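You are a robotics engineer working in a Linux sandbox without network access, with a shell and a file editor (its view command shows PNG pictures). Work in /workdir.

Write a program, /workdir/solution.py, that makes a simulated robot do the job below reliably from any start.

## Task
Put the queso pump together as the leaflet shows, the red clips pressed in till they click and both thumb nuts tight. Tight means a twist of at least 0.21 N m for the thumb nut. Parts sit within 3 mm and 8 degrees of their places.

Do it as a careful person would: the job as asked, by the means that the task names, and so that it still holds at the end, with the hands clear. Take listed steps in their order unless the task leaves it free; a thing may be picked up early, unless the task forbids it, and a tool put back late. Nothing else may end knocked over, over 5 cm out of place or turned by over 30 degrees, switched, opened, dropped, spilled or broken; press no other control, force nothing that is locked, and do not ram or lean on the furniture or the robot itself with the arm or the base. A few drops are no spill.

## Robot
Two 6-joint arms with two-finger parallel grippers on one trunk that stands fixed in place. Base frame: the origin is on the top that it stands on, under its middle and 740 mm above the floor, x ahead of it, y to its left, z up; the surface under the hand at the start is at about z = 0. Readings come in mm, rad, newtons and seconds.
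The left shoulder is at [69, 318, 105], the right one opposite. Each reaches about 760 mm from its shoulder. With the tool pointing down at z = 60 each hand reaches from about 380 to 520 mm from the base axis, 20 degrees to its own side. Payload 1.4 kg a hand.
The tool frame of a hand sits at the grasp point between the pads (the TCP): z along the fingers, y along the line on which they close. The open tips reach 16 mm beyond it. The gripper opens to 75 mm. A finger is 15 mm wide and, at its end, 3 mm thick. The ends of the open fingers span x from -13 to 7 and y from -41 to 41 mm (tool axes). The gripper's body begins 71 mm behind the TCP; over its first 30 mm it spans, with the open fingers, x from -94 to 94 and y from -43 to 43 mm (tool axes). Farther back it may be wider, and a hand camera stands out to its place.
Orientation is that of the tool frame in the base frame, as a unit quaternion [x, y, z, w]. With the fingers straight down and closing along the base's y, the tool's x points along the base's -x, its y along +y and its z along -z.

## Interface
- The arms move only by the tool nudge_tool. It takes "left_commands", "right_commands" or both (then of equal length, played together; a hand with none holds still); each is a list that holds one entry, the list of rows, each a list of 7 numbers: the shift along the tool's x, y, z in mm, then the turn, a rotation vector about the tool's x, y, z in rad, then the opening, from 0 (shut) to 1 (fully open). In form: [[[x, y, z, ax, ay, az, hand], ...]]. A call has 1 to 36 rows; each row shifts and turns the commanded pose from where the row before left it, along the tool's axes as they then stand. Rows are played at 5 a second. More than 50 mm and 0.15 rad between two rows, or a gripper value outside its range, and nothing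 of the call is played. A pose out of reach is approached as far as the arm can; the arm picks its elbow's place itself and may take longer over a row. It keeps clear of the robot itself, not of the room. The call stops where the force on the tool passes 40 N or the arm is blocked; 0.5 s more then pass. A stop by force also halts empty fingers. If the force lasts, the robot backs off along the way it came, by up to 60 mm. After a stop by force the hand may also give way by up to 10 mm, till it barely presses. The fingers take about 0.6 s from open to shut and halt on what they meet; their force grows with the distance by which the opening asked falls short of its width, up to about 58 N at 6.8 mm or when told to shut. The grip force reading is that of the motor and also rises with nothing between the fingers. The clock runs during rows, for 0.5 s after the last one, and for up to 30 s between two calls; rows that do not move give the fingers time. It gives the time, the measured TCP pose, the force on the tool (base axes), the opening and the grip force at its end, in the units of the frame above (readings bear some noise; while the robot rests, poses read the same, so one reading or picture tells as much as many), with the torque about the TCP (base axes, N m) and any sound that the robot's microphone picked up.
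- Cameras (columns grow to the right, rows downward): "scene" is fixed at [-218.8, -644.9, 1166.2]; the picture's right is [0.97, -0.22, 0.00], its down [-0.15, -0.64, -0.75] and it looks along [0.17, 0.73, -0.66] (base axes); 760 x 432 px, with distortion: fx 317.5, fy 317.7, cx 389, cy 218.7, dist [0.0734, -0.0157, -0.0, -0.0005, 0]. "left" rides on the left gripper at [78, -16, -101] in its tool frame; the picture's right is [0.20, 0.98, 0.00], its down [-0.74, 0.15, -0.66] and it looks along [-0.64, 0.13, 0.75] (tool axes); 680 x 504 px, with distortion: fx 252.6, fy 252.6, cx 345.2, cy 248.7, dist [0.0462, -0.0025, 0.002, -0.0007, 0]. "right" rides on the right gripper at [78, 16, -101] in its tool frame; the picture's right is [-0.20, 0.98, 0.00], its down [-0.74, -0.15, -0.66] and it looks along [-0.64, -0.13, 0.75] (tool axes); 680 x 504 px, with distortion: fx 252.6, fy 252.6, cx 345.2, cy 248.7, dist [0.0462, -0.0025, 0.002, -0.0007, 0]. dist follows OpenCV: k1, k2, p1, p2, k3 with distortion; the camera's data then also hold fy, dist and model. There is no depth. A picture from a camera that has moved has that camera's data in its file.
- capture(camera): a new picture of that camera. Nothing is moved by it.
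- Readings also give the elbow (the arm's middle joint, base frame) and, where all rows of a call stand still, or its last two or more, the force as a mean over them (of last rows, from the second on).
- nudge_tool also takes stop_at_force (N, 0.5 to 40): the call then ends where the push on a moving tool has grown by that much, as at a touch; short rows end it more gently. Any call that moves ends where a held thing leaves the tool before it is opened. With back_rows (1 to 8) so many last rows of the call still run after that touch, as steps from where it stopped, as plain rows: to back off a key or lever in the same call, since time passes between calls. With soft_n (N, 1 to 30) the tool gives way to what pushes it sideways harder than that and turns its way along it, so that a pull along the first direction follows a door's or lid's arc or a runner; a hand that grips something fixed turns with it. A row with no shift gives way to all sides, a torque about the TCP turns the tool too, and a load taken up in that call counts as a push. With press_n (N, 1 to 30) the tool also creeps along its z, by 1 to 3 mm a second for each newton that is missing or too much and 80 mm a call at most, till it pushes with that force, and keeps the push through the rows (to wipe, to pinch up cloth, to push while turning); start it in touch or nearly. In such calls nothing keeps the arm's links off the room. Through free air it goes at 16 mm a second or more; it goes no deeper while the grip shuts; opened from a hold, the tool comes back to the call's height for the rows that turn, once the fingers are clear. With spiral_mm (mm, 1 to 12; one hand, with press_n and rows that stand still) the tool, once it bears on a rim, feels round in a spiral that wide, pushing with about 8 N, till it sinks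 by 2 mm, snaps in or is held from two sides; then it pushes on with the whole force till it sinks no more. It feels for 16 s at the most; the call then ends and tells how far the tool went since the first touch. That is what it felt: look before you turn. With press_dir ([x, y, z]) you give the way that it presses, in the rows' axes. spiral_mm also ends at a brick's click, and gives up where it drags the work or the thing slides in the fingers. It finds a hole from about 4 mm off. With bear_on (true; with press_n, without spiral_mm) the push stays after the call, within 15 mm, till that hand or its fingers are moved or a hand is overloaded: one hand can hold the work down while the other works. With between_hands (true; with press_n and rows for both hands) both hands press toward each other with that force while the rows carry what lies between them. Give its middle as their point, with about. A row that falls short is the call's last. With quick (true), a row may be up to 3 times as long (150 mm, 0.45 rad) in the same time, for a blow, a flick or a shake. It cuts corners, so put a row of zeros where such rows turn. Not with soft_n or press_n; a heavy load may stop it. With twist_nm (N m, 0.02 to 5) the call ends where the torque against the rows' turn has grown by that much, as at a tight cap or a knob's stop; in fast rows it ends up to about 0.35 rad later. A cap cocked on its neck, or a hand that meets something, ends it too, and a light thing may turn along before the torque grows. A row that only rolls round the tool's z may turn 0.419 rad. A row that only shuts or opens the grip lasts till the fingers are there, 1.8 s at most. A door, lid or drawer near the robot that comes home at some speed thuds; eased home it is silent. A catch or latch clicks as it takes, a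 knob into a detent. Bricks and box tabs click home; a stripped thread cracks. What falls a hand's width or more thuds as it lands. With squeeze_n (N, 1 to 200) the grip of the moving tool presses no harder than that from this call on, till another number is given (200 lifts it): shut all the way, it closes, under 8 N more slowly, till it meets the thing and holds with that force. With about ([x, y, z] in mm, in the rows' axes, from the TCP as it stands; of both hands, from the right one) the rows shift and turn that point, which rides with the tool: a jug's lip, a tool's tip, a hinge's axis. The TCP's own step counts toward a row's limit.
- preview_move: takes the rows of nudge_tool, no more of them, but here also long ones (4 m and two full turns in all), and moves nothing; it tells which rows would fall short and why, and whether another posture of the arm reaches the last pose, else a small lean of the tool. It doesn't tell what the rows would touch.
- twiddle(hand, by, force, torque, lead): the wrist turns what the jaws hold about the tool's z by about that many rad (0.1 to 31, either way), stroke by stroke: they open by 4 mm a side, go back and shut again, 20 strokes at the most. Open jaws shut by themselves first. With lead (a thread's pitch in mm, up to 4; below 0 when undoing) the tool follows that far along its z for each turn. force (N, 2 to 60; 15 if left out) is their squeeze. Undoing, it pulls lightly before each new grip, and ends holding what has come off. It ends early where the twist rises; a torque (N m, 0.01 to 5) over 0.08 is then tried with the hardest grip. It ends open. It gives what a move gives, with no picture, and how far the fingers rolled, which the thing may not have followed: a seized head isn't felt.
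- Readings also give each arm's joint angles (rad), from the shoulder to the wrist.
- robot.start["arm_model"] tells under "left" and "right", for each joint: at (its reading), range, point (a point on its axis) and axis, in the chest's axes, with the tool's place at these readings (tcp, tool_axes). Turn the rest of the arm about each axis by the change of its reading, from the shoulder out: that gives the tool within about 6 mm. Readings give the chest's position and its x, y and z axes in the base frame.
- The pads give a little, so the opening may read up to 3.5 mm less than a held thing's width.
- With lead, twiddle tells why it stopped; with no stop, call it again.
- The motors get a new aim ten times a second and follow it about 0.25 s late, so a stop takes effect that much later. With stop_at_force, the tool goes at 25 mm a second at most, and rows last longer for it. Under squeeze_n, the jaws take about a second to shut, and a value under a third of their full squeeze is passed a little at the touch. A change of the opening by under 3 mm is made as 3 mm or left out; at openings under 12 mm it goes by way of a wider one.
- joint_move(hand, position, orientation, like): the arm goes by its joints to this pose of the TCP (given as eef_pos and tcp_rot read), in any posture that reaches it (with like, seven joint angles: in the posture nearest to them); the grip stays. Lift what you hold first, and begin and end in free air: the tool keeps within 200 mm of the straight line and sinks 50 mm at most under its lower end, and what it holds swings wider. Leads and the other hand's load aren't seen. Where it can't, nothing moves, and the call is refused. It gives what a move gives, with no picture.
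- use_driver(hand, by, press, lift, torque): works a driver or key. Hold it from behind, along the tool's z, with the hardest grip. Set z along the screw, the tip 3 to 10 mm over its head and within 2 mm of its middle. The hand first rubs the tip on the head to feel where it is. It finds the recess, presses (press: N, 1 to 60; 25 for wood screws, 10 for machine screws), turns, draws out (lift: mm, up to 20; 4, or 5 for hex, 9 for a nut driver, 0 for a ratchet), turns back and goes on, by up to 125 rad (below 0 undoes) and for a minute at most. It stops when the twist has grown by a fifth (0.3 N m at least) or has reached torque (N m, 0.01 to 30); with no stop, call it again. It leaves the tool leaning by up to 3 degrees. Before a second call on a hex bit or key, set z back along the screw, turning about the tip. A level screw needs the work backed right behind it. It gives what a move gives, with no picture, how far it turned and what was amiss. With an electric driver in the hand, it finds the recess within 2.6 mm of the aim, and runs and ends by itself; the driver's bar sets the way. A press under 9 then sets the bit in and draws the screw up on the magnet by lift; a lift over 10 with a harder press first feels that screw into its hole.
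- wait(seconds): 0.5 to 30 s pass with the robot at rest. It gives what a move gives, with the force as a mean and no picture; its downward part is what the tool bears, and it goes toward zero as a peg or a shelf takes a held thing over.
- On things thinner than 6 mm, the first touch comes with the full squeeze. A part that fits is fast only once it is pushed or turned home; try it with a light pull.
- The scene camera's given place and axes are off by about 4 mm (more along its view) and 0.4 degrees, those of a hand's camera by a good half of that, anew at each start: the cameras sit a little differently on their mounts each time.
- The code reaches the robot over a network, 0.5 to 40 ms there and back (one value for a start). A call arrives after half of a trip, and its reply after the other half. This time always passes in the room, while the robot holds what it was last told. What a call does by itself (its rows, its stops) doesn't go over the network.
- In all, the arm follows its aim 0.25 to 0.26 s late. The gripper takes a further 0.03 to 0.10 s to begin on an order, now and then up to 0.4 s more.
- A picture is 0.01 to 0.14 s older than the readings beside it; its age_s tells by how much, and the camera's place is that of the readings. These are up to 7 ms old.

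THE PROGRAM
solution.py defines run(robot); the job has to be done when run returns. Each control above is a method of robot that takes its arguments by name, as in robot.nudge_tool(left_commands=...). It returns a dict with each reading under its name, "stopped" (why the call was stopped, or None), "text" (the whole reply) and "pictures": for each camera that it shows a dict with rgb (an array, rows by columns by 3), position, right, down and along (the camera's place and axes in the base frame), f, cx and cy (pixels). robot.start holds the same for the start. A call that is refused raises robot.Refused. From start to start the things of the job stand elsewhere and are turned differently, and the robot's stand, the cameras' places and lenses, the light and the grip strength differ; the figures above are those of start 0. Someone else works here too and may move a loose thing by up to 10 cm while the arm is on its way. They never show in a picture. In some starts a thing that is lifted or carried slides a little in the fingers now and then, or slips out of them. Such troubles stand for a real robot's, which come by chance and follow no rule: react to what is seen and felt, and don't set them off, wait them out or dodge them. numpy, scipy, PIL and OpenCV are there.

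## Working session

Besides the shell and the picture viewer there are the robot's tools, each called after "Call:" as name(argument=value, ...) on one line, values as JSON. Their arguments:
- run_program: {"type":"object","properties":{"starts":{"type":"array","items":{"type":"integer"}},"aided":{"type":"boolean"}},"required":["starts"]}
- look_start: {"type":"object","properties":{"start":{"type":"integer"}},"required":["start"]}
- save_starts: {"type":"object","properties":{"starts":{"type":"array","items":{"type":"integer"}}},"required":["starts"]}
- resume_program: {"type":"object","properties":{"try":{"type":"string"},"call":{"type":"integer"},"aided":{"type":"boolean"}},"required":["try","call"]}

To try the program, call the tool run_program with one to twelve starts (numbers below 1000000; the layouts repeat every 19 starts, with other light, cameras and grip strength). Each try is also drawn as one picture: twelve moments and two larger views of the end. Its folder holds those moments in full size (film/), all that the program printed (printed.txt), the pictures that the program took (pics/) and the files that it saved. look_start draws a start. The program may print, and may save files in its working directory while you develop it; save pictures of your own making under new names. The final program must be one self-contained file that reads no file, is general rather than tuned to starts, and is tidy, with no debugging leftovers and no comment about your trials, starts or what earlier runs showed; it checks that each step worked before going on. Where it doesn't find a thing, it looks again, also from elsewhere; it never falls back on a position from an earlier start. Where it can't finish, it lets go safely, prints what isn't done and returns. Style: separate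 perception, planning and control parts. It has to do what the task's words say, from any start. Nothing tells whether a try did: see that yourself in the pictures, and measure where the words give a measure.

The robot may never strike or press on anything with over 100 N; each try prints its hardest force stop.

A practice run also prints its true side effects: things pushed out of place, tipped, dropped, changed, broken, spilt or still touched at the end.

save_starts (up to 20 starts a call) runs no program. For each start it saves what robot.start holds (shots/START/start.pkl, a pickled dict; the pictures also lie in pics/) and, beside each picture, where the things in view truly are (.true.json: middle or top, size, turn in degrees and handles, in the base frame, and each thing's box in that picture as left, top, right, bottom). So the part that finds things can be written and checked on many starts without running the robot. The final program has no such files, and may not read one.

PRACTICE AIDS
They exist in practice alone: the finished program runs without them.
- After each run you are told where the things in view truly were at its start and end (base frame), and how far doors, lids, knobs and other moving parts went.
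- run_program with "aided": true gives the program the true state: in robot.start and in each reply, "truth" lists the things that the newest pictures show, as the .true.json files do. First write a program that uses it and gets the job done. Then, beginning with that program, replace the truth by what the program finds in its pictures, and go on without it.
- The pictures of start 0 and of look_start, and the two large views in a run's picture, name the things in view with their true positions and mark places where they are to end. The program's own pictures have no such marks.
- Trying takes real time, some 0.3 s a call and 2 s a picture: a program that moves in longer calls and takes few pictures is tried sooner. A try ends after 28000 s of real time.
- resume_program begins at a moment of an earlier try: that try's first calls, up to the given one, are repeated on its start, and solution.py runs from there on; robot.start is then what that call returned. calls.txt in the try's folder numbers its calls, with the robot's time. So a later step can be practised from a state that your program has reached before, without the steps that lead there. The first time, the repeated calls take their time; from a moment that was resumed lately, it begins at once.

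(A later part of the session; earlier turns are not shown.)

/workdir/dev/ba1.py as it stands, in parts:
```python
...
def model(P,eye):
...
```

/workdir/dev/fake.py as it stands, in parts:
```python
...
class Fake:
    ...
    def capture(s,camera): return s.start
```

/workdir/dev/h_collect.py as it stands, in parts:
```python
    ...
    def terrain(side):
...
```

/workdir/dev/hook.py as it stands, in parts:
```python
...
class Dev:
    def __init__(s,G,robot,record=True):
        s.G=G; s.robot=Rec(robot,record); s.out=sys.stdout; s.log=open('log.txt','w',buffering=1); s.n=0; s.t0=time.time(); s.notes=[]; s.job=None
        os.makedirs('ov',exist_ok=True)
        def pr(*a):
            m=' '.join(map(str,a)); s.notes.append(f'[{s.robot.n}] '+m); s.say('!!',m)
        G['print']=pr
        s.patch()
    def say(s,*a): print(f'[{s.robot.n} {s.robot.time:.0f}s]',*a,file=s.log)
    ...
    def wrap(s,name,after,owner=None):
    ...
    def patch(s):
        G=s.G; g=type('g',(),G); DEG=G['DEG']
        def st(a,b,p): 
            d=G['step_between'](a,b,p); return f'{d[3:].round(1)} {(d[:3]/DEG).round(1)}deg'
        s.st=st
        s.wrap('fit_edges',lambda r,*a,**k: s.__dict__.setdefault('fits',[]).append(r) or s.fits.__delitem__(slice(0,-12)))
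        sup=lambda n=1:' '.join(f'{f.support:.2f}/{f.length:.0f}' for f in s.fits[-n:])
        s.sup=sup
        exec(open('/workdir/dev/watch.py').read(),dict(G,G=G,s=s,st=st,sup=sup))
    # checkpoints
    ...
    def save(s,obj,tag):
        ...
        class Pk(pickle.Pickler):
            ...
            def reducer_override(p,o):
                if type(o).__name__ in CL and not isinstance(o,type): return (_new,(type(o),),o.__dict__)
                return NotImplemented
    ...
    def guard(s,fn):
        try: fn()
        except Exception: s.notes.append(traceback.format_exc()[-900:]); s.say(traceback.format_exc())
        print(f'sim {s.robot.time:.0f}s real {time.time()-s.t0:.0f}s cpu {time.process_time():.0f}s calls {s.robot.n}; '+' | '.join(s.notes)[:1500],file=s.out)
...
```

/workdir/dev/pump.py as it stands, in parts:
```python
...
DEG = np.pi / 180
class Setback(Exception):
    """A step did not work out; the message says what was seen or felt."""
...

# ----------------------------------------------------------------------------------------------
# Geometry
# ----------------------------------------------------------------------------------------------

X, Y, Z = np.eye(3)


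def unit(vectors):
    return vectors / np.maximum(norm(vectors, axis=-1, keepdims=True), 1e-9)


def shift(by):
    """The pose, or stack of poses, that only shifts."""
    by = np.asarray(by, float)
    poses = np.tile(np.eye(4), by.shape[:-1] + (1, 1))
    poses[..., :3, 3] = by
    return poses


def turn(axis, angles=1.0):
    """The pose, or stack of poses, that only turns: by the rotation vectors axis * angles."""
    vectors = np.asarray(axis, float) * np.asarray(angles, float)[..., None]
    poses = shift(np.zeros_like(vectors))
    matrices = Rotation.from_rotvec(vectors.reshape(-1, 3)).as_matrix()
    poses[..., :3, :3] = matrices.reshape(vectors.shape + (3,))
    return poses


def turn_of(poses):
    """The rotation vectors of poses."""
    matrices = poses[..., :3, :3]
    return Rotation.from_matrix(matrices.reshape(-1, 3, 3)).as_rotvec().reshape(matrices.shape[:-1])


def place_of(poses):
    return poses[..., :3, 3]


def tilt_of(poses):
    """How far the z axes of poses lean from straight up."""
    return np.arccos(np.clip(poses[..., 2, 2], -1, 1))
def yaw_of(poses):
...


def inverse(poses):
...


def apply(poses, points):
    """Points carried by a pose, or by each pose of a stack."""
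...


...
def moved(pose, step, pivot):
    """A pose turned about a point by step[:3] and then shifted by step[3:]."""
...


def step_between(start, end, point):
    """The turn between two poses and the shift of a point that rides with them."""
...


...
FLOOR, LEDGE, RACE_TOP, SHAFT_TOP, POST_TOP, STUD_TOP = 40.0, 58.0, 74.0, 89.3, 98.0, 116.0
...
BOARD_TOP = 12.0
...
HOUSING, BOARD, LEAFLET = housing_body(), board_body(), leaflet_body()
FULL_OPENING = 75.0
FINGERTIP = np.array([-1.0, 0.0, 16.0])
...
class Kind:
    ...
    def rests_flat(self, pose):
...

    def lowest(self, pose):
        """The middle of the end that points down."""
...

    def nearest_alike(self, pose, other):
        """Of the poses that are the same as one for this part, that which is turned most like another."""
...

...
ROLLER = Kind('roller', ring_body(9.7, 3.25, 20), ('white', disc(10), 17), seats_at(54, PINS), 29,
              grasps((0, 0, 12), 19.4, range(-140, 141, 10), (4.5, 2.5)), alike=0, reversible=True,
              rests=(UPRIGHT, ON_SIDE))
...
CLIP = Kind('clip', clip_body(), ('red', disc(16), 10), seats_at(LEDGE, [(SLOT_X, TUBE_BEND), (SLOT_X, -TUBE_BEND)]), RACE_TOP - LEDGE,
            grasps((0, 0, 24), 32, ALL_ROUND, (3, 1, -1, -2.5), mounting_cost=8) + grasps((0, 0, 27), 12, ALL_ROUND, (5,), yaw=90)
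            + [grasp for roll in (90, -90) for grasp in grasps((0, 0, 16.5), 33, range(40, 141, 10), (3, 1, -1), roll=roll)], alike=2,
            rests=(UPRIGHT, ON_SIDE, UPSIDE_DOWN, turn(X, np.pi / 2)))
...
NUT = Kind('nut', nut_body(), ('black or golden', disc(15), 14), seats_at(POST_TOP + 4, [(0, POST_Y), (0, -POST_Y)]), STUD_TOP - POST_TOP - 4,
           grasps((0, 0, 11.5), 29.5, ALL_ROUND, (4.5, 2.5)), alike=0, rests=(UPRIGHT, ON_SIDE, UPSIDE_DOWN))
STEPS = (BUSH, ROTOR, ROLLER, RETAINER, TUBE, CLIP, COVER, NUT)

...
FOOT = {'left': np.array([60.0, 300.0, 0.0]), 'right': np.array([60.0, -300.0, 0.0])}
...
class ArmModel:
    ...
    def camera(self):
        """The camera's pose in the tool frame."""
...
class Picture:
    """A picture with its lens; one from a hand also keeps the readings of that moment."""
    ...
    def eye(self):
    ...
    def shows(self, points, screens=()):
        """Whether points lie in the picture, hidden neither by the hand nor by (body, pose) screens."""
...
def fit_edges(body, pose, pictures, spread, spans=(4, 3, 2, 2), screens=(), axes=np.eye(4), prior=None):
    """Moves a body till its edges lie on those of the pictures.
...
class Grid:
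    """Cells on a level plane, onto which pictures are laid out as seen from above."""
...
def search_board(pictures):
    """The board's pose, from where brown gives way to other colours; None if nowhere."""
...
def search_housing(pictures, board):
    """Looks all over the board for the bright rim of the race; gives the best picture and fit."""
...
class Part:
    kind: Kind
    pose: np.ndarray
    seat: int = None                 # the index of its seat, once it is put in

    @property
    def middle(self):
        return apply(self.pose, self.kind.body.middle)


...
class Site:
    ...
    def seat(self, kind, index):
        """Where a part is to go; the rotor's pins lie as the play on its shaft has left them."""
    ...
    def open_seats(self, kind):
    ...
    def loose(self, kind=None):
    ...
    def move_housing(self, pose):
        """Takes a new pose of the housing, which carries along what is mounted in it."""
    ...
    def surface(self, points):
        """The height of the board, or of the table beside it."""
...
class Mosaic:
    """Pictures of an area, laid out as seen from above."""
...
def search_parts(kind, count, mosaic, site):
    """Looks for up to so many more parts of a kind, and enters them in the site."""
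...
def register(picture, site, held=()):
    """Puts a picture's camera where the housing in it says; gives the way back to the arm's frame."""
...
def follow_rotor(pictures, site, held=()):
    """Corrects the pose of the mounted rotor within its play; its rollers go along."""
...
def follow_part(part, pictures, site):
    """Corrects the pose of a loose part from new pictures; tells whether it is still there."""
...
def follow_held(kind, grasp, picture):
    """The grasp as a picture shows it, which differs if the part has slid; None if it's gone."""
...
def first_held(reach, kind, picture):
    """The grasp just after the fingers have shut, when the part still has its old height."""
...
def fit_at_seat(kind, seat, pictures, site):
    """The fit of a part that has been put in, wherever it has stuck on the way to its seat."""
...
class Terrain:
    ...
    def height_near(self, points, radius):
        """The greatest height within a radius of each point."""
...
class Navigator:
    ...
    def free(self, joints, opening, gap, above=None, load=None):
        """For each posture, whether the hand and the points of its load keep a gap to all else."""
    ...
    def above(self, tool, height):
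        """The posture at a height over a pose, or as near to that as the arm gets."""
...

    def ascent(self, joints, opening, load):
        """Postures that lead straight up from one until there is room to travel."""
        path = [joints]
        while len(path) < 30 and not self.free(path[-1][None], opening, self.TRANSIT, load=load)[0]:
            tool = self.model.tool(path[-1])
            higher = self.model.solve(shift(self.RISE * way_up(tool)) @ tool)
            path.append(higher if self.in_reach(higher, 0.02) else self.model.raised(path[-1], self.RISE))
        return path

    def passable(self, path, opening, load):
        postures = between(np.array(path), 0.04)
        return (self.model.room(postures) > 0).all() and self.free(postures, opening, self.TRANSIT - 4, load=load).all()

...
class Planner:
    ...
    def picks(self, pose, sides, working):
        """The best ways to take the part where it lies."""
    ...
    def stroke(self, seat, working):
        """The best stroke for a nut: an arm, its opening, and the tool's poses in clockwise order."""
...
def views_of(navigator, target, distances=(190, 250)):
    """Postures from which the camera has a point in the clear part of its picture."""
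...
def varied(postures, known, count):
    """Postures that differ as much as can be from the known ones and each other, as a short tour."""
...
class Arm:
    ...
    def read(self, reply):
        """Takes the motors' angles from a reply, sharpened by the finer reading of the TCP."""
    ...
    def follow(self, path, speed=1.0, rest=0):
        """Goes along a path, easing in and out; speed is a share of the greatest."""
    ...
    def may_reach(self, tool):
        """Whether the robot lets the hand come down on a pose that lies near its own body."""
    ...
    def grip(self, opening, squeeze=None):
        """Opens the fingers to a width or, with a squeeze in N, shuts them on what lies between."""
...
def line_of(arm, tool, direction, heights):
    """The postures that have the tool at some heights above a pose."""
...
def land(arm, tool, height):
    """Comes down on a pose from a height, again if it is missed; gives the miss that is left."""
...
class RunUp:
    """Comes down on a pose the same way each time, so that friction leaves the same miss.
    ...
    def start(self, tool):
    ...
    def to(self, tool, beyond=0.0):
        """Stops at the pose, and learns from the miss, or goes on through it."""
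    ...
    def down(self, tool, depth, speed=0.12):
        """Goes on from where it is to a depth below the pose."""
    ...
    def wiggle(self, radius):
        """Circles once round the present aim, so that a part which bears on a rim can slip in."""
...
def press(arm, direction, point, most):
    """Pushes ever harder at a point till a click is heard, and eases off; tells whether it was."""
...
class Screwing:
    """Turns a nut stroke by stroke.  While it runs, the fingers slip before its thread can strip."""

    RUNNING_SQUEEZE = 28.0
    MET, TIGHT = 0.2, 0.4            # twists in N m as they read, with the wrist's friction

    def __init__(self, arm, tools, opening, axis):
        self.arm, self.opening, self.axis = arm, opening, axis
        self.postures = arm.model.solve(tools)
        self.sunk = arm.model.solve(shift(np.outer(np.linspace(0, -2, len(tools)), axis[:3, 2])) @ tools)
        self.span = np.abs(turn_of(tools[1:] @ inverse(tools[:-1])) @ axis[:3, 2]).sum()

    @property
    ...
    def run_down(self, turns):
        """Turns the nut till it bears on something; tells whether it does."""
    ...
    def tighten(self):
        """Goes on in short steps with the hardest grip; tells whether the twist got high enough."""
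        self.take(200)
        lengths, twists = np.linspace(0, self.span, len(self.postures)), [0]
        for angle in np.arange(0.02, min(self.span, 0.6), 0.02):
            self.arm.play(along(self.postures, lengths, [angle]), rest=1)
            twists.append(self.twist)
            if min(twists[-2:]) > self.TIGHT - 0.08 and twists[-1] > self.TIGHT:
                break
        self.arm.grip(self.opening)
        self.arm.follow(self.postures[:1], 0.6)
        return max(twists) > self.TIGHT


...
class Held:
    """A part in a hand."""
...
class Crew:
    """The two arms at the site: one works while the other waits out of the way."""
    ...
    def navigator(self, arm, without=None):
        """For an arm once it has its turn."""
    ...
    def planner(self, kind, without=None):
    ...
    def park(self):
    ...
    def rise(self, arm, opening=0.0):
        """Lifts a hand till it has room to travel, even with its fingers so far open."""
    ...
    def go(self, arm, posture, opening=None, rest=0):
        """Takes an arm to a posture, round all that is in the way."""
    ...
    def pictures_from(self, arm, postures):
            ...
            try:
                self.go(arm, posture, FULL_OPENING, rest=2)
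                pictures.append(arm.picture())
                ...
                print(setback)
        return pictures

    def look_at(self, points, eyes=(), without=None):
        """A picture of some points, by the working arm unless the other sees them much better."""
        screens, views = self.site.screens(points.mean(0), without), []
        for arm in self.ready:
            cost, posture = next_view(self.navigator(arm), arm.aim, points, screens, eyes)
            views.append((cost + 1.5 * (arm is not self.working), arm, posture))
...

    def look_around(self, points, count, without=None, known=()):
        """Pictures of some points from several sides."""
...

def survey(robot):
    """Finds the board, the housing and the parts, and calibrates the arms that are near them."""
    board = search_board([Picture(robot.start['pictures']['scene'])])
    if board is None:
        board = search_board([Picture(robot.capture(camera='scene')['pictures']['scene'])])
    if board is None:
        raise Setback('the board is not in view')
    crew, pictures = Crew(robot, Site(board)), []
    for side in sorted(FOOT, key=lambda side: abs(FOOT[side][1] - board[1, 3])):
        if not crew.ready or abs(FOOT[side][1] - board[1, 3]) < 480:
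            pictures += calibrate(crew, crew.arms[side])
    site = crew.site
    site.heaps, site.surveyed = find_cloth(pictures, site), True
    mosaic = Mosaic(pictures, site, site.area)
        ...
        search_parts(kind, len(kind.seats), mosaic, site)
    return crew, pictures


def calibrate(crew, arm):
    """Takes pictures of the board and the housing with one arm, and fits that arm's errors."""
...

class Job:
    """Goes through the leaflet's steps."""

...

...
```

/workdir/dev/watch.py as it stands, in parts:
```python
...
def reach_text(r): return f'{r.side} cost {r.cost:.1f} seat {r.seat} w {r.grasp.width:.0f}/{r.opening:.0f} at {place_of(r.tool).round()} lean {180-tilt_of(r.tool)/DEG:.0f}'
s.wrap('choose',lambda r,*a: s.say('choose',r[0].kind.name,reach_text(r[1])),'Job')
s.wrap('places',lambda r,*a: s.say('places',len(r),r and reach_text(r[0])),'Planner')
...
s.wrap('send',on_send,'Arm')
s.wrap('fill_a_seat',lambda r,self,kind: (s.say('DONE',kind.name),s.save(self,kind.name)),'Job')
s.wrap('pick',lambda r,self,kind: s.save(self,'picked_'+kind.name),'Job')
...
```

```bash
cd /workdir && python3 - <<'E'
def sub(path,a,b,count=1):
    s=open(path).read(); assert a in s,(path,a); open(path,'w').write(s.replace(a,b,count))
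sub('src/75_touch.py',"MET, TIGHT = 0.2, 0.4 ","MET, TIGHT = 0.19, 0.48")
sub('src/75_touch.py',"np.arange(0.02, min(self.span, 0.6), 0.02)","np.arange(0.03, min(self.span, 0.8), 0.03)")
sub('src/75_touch.py',"self.TIGHT - 0.08 and","self.TIGHT - 0.12 and")
sub('src/50_terrain.py',"""        while len(path) < 30 and not self.free(path[-1][None], opening, self.TRANSIT, load=load)[0]:""",
"""        while len(path) < 30 and not self.aloft(path[-1][None], opening, self.TRANSIT, load):""")
sub('src/50_terrain.py',"""self.free(postures, opening, self.TRANSIT - 4, load=load).all()""","""self.aloft(postures, opening, self.TRANSIT - 4, load)""")
sub('src/50_terrain.py',"""    def ascent(self""",'''    def aloft(self, postures, opening, gap, load):
        """Whether postures are fit to travel in: free, and above any part that was moved unseen."""
        tips = apply(self.model.tool(postures), FINGERTIP)
        return tips[:, 2].min() > BOARD_TOP + 26 + gap and self.free(postures, opening, gap, load=load).all()

    def ascent(self''')
sub('src/44_site.py',"""    seat: int = None                 # the index of its seat, once it is put in
""","""    seat: int = None                 # the index of its seat, once it is put in
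    misses: tuple = ()               # poses of the tool that failed to take it
""")
s=open('src/90_job.py').read()
head=s[:s.index('def survey(robot)')].replace('# Job\n','# Control: both arms at the site\n')
head=head.replace('''                self.go(arm, posture, FULL_OPENING, rest=2)''','''                self.go(arm, posture, None if self.held else FULL_OPENING, rest=2)''')
head=head.replace('''        for arm in self.ready:
            cost, posture''','''        for arm in [self.held.arm] if self.held else self.ready:
            cost, posture''')
open('src/80_crew.py','w').write(head.rstrip()+'\n')
surv=s[s.index('def survey(robot)'):s.index('class Job:')]
surv='''# ----------------------------------------------------------------------------------------------
# Job: finding things
# ----------------------------------------------------------------------------------------------

'''+surv.replace('''def survey(robot):
    """Finds the board, the housing and the parts, and calibrates the arms that are near them."""
    board = search_board([Picture(robot.start['pictures']['scene'])])
    if board is None:
        board = search_board([Picture(robot.capture(camera='scene')['pictures']['scene'])])
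    if board is None:
        raise Setback('the board is not in view')
    crew, pictures = Crew(robot, Site(board)), []
    for side in sorted(FOOT, key=lambda side: abs(FOOT[side][1] - board[1, 3])):
        if not crew.ready or abs(FOOT[side][1] - board[1, 3]) < 480:
            pictures += calibrate(crew, crew.arms[side])
    site = crew.site
''','''def find_board(robot):
    """The board's rough pose, from the scene camera."""
    board = search_board([Picture(robot.start['pictures']['scene'])])
    if board is None:
        board = search_board([Picture(robot.capture(camera='scene')['pictures']['scene'])])
    if board is None:
        raise Setback('the board is not in view')
    return board


def survey(crew):
    """Finds the housing and the parts, and calibrates the arms that are near them."""
    site, pictures, middle = crew.site, [], crew.site.board[1, 3]
    for side in sorted(FOOT, key=lambda side: abs(FOOT[side][1] - middle)):
        if not crew.ready or abs(FOOT[side][1] - middle) < 480:
            pictures += calibrate(crew, crew.arms[side])
''').replace("    return crew, pictures\n","    return pictures\n")
surv+='''def find_housing_again(crew):
    """Looks from high up for the housing, which has been moved."""
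    site, arm = crew.site, crew.working
    site.surveyed, pictures = False, []
    try:
        for distances in ((250, 300), (300, 360)):
            views = views_of(crew.navigator(arm), apply(site.housing, RACE_TOP * Z), distances)
            pictures += crew.pictures_from(arm, varied(views, [arm.aim], 3))
            _, fit = search_housing(pictures, site.board)
            if fit:
                level = shift((*place_of(fit.pose)[:2], site.housing[2, 3])) @ turn(Z, yaw_of(fit.pose))
                return site.move_housing(fit_edges(HOUSING, level, pictures, (0.01, 0.01, 0.2, 30, 30, 1)).pose)
    finally:
        site.surveyed = True
    raise Setback('the housing is not in view')


def hunt(crew, kind, last_seen, pictures):
    """Looks for a missing part: near where it was last seen, then all over the place."""
    site = crew.site
    places = Grid(*site.area, 20.0).places.reshape(-1, 2)
    places = np.c_[places, site.surface(places) + 10]
    places = places[crew.navigator(crew.working).terrain.height_near(places, 5) < places[:, 2] + 40]
    worth = 1.0 * (np.min([norm(places - FOOT[arm.side], axis=1) for arm in crew.ready], 0) < 580)
    if last_seen is not None:
        worth *= 0.05 + np.exp(-0.5 * (norm(places[:, :2] - last_seen[:2], axis=1) / 80) ** 2)
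    neighbours = norm(places[:, None, :2] - places[:, :2], axis=2) < 60

    def count_in(new):
        for picture in new:
            worth[picture.shows(places, site.furniture) & (norm(places - picture.eye, axis=1) < 400)] *= 0.4

    count_in(pictures)
    for _ in range(8):
        for _ in range(3):
            near = neighbours[(neighbours @ worth).argmax()]
            new = crew.look_at(places[near & (worth >= np.median(worth[near]))], [picture.eye for picture in pictures[-2:]])
            pictures = pictures + new
            worth[near] *= 0.6
            count_in(new)
        search_parts(kind, 1, Mosaic(pictures, site, site.area), site)
        if site.loose(kind):
            return
    raise Lost(f'the {kind.name} is nowhere in view')
'''
open('src/82_finding.py','w').write(surv)
open('src/00_head.py','a').write('''

class Lost(Exception):
    """The job cannot be finished."""
''')
open('src/85_handling.py','w').write('''# ----------------------------------------------------------------------------------------------
# Job: taking a part, putting it down, putting it in
# ----------------------------------------------------------------------------------------------

class Handling:
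    """Does things with parts, and keeps the site's record of them true."""

    HOVER = 3.5
    HARDEST = 200

    def __init__(self, crew):
        self.crew, self.site = crew, crew.site
        self.last_seen = None        # where a part was when it went missing

    def choose(self, parts, sides=None):
        """The part that is easiest to take and put in, and the reach for it."""
        crew, choices = self.crew, []
        for part in parts:
            for reach in crew.planner(part.kind, part).picks(part.pose, sides, crew.working):
                misses = sum(norm(turn_of(inverse(tool) @ reach.tool)) < 25 * DEG for tool in part.misses)
                choices.append((reach.cost + misses, part, reach))
        for _, part, reach in sorted(choices, key=lambda choice: choice[0]):
            if crew.arms[reach.side].may_reach(reach.tool):
                return part, reach
        raise Setback('no grasp reaches it')

    def look_again(self, part, pictures):
        if not follow_part(part, pictures, self.site):
            self.site.parts.remove(part)
            self.last_seen = part.middle
            raise Setback('it is not where it was')

    def pick(self, kind):
        """Takes a loose part, after a close look at it."""
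        crew, site = self.crew, self.site
        part, reach = self.choose(site.loose(kind))
        arm, pictures = crew.arms[reach.side], []
        if not kind.rests_flat(part.pose):
            pictures = crew.look_around(apply(part.pose, kind.skin[::5]), 2, part)
        for _ in range(3):
            planned = reach.tool
            crew.go(arm, crew.navigator(arm).above(planned, 45), reach.opening, rest=2)
            pictures.append(arm.picture())
            self.look_again(part, pictures)
            _, reach = self.choose([part], [arm.side])
            if norm(step_between(planned, reach.tool, FINGERTIP) * (60, 60, 60, 1, 1, 1)) < 16:
                break
        part.misses += (reach.tool,)
        arm.opening = reach.opening
        miss = land(arm, reach.tool, 25)
        if norm(miss) > 5:
            raise Setback(f'the fingers stop {norm(miss):.0f} mm from their place')
        arm.grip(0, kind.squeeze)
        width = arm.width
        if not -5.5 < width - reach.grasp.width < 3:
            arm.grip(max(reach.opening, width + 6))
            raise Setback(f'the fingers shut to {width:.0f} mm instead of {reach.grasp.width:.0f}')
        site.parts.remove(part)
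        crew.held = Held(arm, kind, first_held(reach, kind, arm.picture()))
        crew.rise(arm)

    def check_grasp(self):
        """Looks at the part in the hand, which may have slid; gives the picture."""
        held = self.crew.held
        picture = held.arm.picture()
        grasp = follow_held(held.kind, held.grasp, picture)
        if grasp is None:
            raise Setback('it does not show between the fingers')
        held.grasp = grasp
        return picture

    def deliver(self, to_seat=True):
        """Takes the held part to its seat, or puts it down to be taken anew."""
        held = self.crew.held
        if to_seat:
            self.check_grasp()
        reaches = self.crew.planner(held.kind).places(held.arm, held.grasp, to_seat)
        reach = next((reach for reach in reaches if held.arm.may_reach(reach.tool)), None)
        if reach is None:
            raise Setback('there is no place to take it to')
        if reach.seat is None:
            self.put_down(reach)
        else:
            self.put_in(reach)

    def let_go(self, opening):
        held = self.crew.held
        part = Part(held.kind, held.pose)
        held.arm.grip(max(opening, held.arm.width + 6))
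        self.crew.held = None
        self.site.parts.append(part)
        self.crew.rise(held.arm)
        return part

    def put_down(self, reach):
        crew, held = self.crew, self.crew.held
        crew.go(held.arm, crew.navigator(held.arm).above(reach.tool, 20), rest=2)
        held.grasp = follow_held(held.kind, held.grasp, held.arm.picture()) or held.grasp
        tool = shift((reach.lift - 0.5) * Z) @ reach.pose @ held.grasp.pose
        held.arm.follow(line_of(held.arm, tool, Z, (15, 10, 5, 0)), 0.1, rest=1)
        self.let_go(reach.opening).pose = reach.pose

    def line_up(self, reach):
        """Brings the held part exactly over its seat; gives the run-up and the tool's pose there."""
        crew, site, held = self.crew, self.site, self.crew.held
        kind, arm = held.kind, held.arm
        up = site.housing[:3, 2]
        raised = shift((kind.entry + self.HOVER) * up)
        tool = raised @ reach.tool
        run_up = RunUp(arm, tool, up)
        crew.go(arm, run_up.start(tool))
        for _ in range(5):
            run_up.to(tool)
            picture = self.check_grasp()
            in_hand = [(kind.body, held.pose)]
            back = register(picture, site, in_hand)
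            if kind is ROLLER:
                follow_rotor([picture], site, in_hand)
            wanted = kind.nearest_alike(raised @ back @ site.seat(kind, reach.seat), held.pose)
            tool = wanted @ held.grasp.pose
            miss = step_between(wanted, held.pose, kind.lowest(wanted))
            if norm(miss[3:]) > 15:
                raise Setback('its seat is not where it was')
            if norm(miss[3:5]) < 0.6 and norm(miss[:3]) * kind.body.radius < 1.0 and abs(miss[5]) < 1.5:
                break
        return run_up, tool

    def put_in(self, reach):
        """Lowers the held part onto its seat, feeling how far it goes, and lets go of it."""
        held = self.crew.held
        kind, arm = held.kind, held.arm
        run_up, tool = self.line_up(reach)
        way = kind.entry - (THREAD if kind is NUT else reach.lift)

        def sunk():
            return (place_of(tool) - place_of(arm.tool)) @ run_up.direction - self.HOVER

        def ease_in(depth):
            for radius in (3, 5, 7):
                if sunk() < depth:
                    run_up.wiggle(radius)
            if sunk() < depth:
                raise Setback(f'it sticks {way - sunk():.0f} mm above its seat')

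        arm.sounds = ''
        run_up.to(tool, self.HOVER + 8)
        ease_in(3.5)
        run_up.down(tool, self.HOVER + way + 2)
        ease_in(way - 2.5)
        if kind is CLIP:
            arm.grip(0, self.HARDEST)
            if not press(arm, -run_up.direction, apply(held.pose, kind.body.middle), 42):
                raise Setback('it does not click')
        self.check_seat(self.let_go(reach.opening), reach.seat, THREAD * (kind is NUT))

    def check_seat(self, part, index, height=0.0):
        """Looks from two sides whether a part sits in its seat, or at a height over it."""
        site, kind = self.site, part.kind
        part.pose, part.seat = kind.nearest_alike(site.seat(kind, index) @ shift(height * Z), part.pose), index
        skin = apply(part.pose, kind.skin)
        top = skin[skin[:, 2] > part.middle[2]]
        pictures = self.crew.look_around(top[::1 + len(top) // 30], 2, part)
        for picture in pictures:
            register(picture, site)
        site.parts.remove(part)
        fit = fit_at_seat(kind, part.pose, pictures, site)
        miss = step_between(part.pose, fit.pose, kind.body.middle)
        if fit.support < 0.4:
            self.last_seen = part.middle
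            raise Setback('it does not show in its seat')
        if norm(miss[3:5]) > 2.8 or miss[5] > 3.5 or norm(miss[:2]) > 6 * DEG:
            site.parts.append(Part(kind, fit.pose))
            raise Setback(f'it lies {norm(miss[3:]):.1f} mm and {norm(miss[:2]) / DEG:.0f} degrees from its seat')
        site.parts.append(Part(kind, moved(part.pose, miss * (0, 0, 1, 1, 1, 0), place_of(part.pose)), index))

    def screw_down(self, nut):
        """Runs a nut down its stud and tightens it."""
        crew, site = self.crew, self.site
        side, opening, tools = crew.planner(NUT, nut).stroke(site.seat(NUT, nut.seat), crew.working)
        arm, planned = crew.arms[side], site.housing
        crew.go(arm, crew.navigator(arm).above(tools[0], 30), opening, rest=2)
        change = register(arm.picture(), site) @ site.housing @ inverse(planned)
        if norm(step_between(np.eye(4), change, nut.middle)[3:]) > 8:
            raise Setback('its stud is not where it was')
        land(arm, change @ tools[0], 22)
        screwing = Screwing(arm, change @ tools, opening, site.seat(NUT, nut.seat))
        if not screwing.run_down(THREAD / PITCH + 3):
            raise Setback('it turns without going down')
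        if not screwing.tighten():
            raise Setback('it does not get tight')
        crew.rise(arm)
        self.check_seat(nut, nut.seat)
        site.parts[-1].tight = True
''')
sub('src/44_site.py',"""    misses: tuple""","""    tight: bool = False
    misses: tuple""")
sub('src/25_parts.py',"STEPS = (","THREAD, PITCH = 6.5, 1.0             # a nut slips over the rest of its stud\nSTEPS = (")
open('src/90_job.py','w').write('''# ----------------------------------------------------------------------------------------------
# Job: the leaflet's steps
# ----------------------------------------------------------------------------------------------

class Job:
    """Goes through the steps in their order, and tries a step again after a setback."""

    ATTEMPTS = 14

    def __init__(self, crew):
        self.crew, self.site, self.handling = crew, crew.site, Handling(crew)
        self.pictures = []           # those that may still show a part which is yet to be found

    def assemble(self):
        for kind in STEPS:
            while self.left_to_do(kind):
                self.advance(kind)

    def left_to_do(self, kind):
        slack = [part for part in self.site.parts if part.kind is NUT is kind and part.seat is not None and not part.tight]
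        return len(self.site.open_seats(kind)) * (1 + (kind is NUT)) + len(slack)

    def advance(self, kind):
        """Gets one more part into its seat, or one more nut tight."""
        before, mishaps, astray = self.left_to_do(kind), 0, False
        for _ in range(self.ATTEMPTS):
            try:
                if astray:
                    astray = False
                    find_housing_again(self.crew)
                self.work_on(kind, mishaps)
            except Setback as setback:
                print(f'{kind.name}: {setback}')
                astray = isinstance(setback, Astray)
                self.regain()
            if self.left_to_do(kind) < before:
                return
            mishaps = mishaps + 1 if self.crew.held else 0
        raise Lost(f'the {kind.name} could not be put in')

    def work_on(self, kind, mishaps):
        """Takes the next step with a kind of part; after three mishaps it is put down and taken anew."""
        for part in self.site.parts:
            if part.kind is NUT and part.seat is not None and not part.tight:
                return self.handling.screw_down(part)
        if not self.crew.held:
            if not self.site.loose(kind):
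                last_seen, self.handling.last_seen = self.handling.last_seen, None
                hunt(self.crew, kind, last_seen, self.pictures if last_seen is None else [])
            self.handling.pick(kind)
        self.handling.deliver(to_seat=mishaps < 3)

    def regain(self):
        """Gets the hand clear after a setback, and notes where a part has slipped out of it."""
        crew, held = self.crew, self.crew.held
        try:
            if held:
                held.arm.grip(0, held.kind.squeeze)
            if held and held.arm.width < min(held.grasp.width - 7, 8):
                self.handling.last_seen, crew.held = place_of(held.pose), None
            if crew.working:
                crew.rise(crew.working)
        except Setback as setback:
            print(setback)

    def withdraw(self):
        """Puts down what is still held, and takes the hands away."""
        try:
            if self.crew.held:
                self.handling.deliver(to_seat=False)
            self.crew.park()
        except Setback as setback:
            print(setback)

    def report(self):
        undone = [kind.name for kind in STEPS if self.left_to_do(kind)]
        print('not done: ' + ', '.join(undone) if undone else 'done: the pump is together and both nuts are tight')


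def run(robot):
    try:
        job = Job(Crew(robot, Site(find_board(robot))))
    except Setback as setback:
        return print(f'nothing is done: {setback}')
    try:
        job.pictures = survey(job.crew)
        job.assemble()
    except (Setback, Lost) as trouble:
        print(trouble)
    job.withdraw()
    job.report()
''')
w=open('dev/watch.py').read()
w=w.replace("reach_text(r[1])),'Job')","reach_text(r[1])),'Handling')")
w=w[:w.index("s.wrap('fill_a_seat'")]+'''s.wrap('advance',lambda r,self,kind: (s.say('DONE',kind.name),s.save(self,kind.name)),'Job')
s.wrap('pick',lambda r,self,kind: s.save(s.job,'picked_'+kind.name),'Handling')
s.wrap('__init__',lambda r,self,*a: setattr(s,'job',self),'Job')
def on_survey(r,crew):
    s.job.pictures=r; s.save(s.job,'survey'); site=crew.site
    s.say('housing',place_of(site.housing).round(1),f'{yaw_of(site.housing)/DEG:.1f}','parts',[(p.kind.name,p.middle.round().tolist()) for p in site.parts])
s.wrap('survey',on_survey)
s.wrap('to',lambda r,self,tool,beyond=0: beyond or s.say('   joints',(1e3*(self.arm.joints-self.arm.aim)).round(1),'lag',(1e3*(self.arm.command-self.arm.motors)).round(1),'off',(1e3*self.offset).round()),'RunUp')
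s.wrap('fit_at_seat',lambda r,kind,seat,pictures,site: s.save((kind,seat,pictures,site),'seat_'+kind.name))
s.wrap('take',lambda r,self,*a: None,'Screwing')
gb=Screwing.go_back
def go_back(self): s.say(f'  twist {self.twist:.2f} span {self.span/DEG:.0f}'); gb(self)
Screwing.go_back=go_back
s.wrap('tighten',lambda r,self: s.say('  tighten',r),'Screwing')
s.wrap('press',lambda r,arm,*a: s.say('  press',r))
'''
open('dev/watch.py','w').write(w)
h=open('dev/hook.py').read()
h=h.replace("def __init__(s,G,robot,record=True)","def __init__(s,G,robot,record=False)").replace("traceback.format_exc()[-900:]","' '.join(traceback.format_exc().split('\\n')[-5:])[-300:]").replace("[:1500]","[:700]")
h=h.replace("""                if type(o).__name__ in CL""","""                if type(o).__name__=='Job' and tag!='survey': return (_new,(type(o),),dict(o.__dict__,pictures=[]))
                if type(o).__name__ in CL""")
open('dev/hook.py','w').write(h)
E
python3 build.py h_job && python3 -c "import solution" && python3 -m pyflakes dev/pump.py 2>&1 | head
```

```text
python3.13: No module named pyflakes
```

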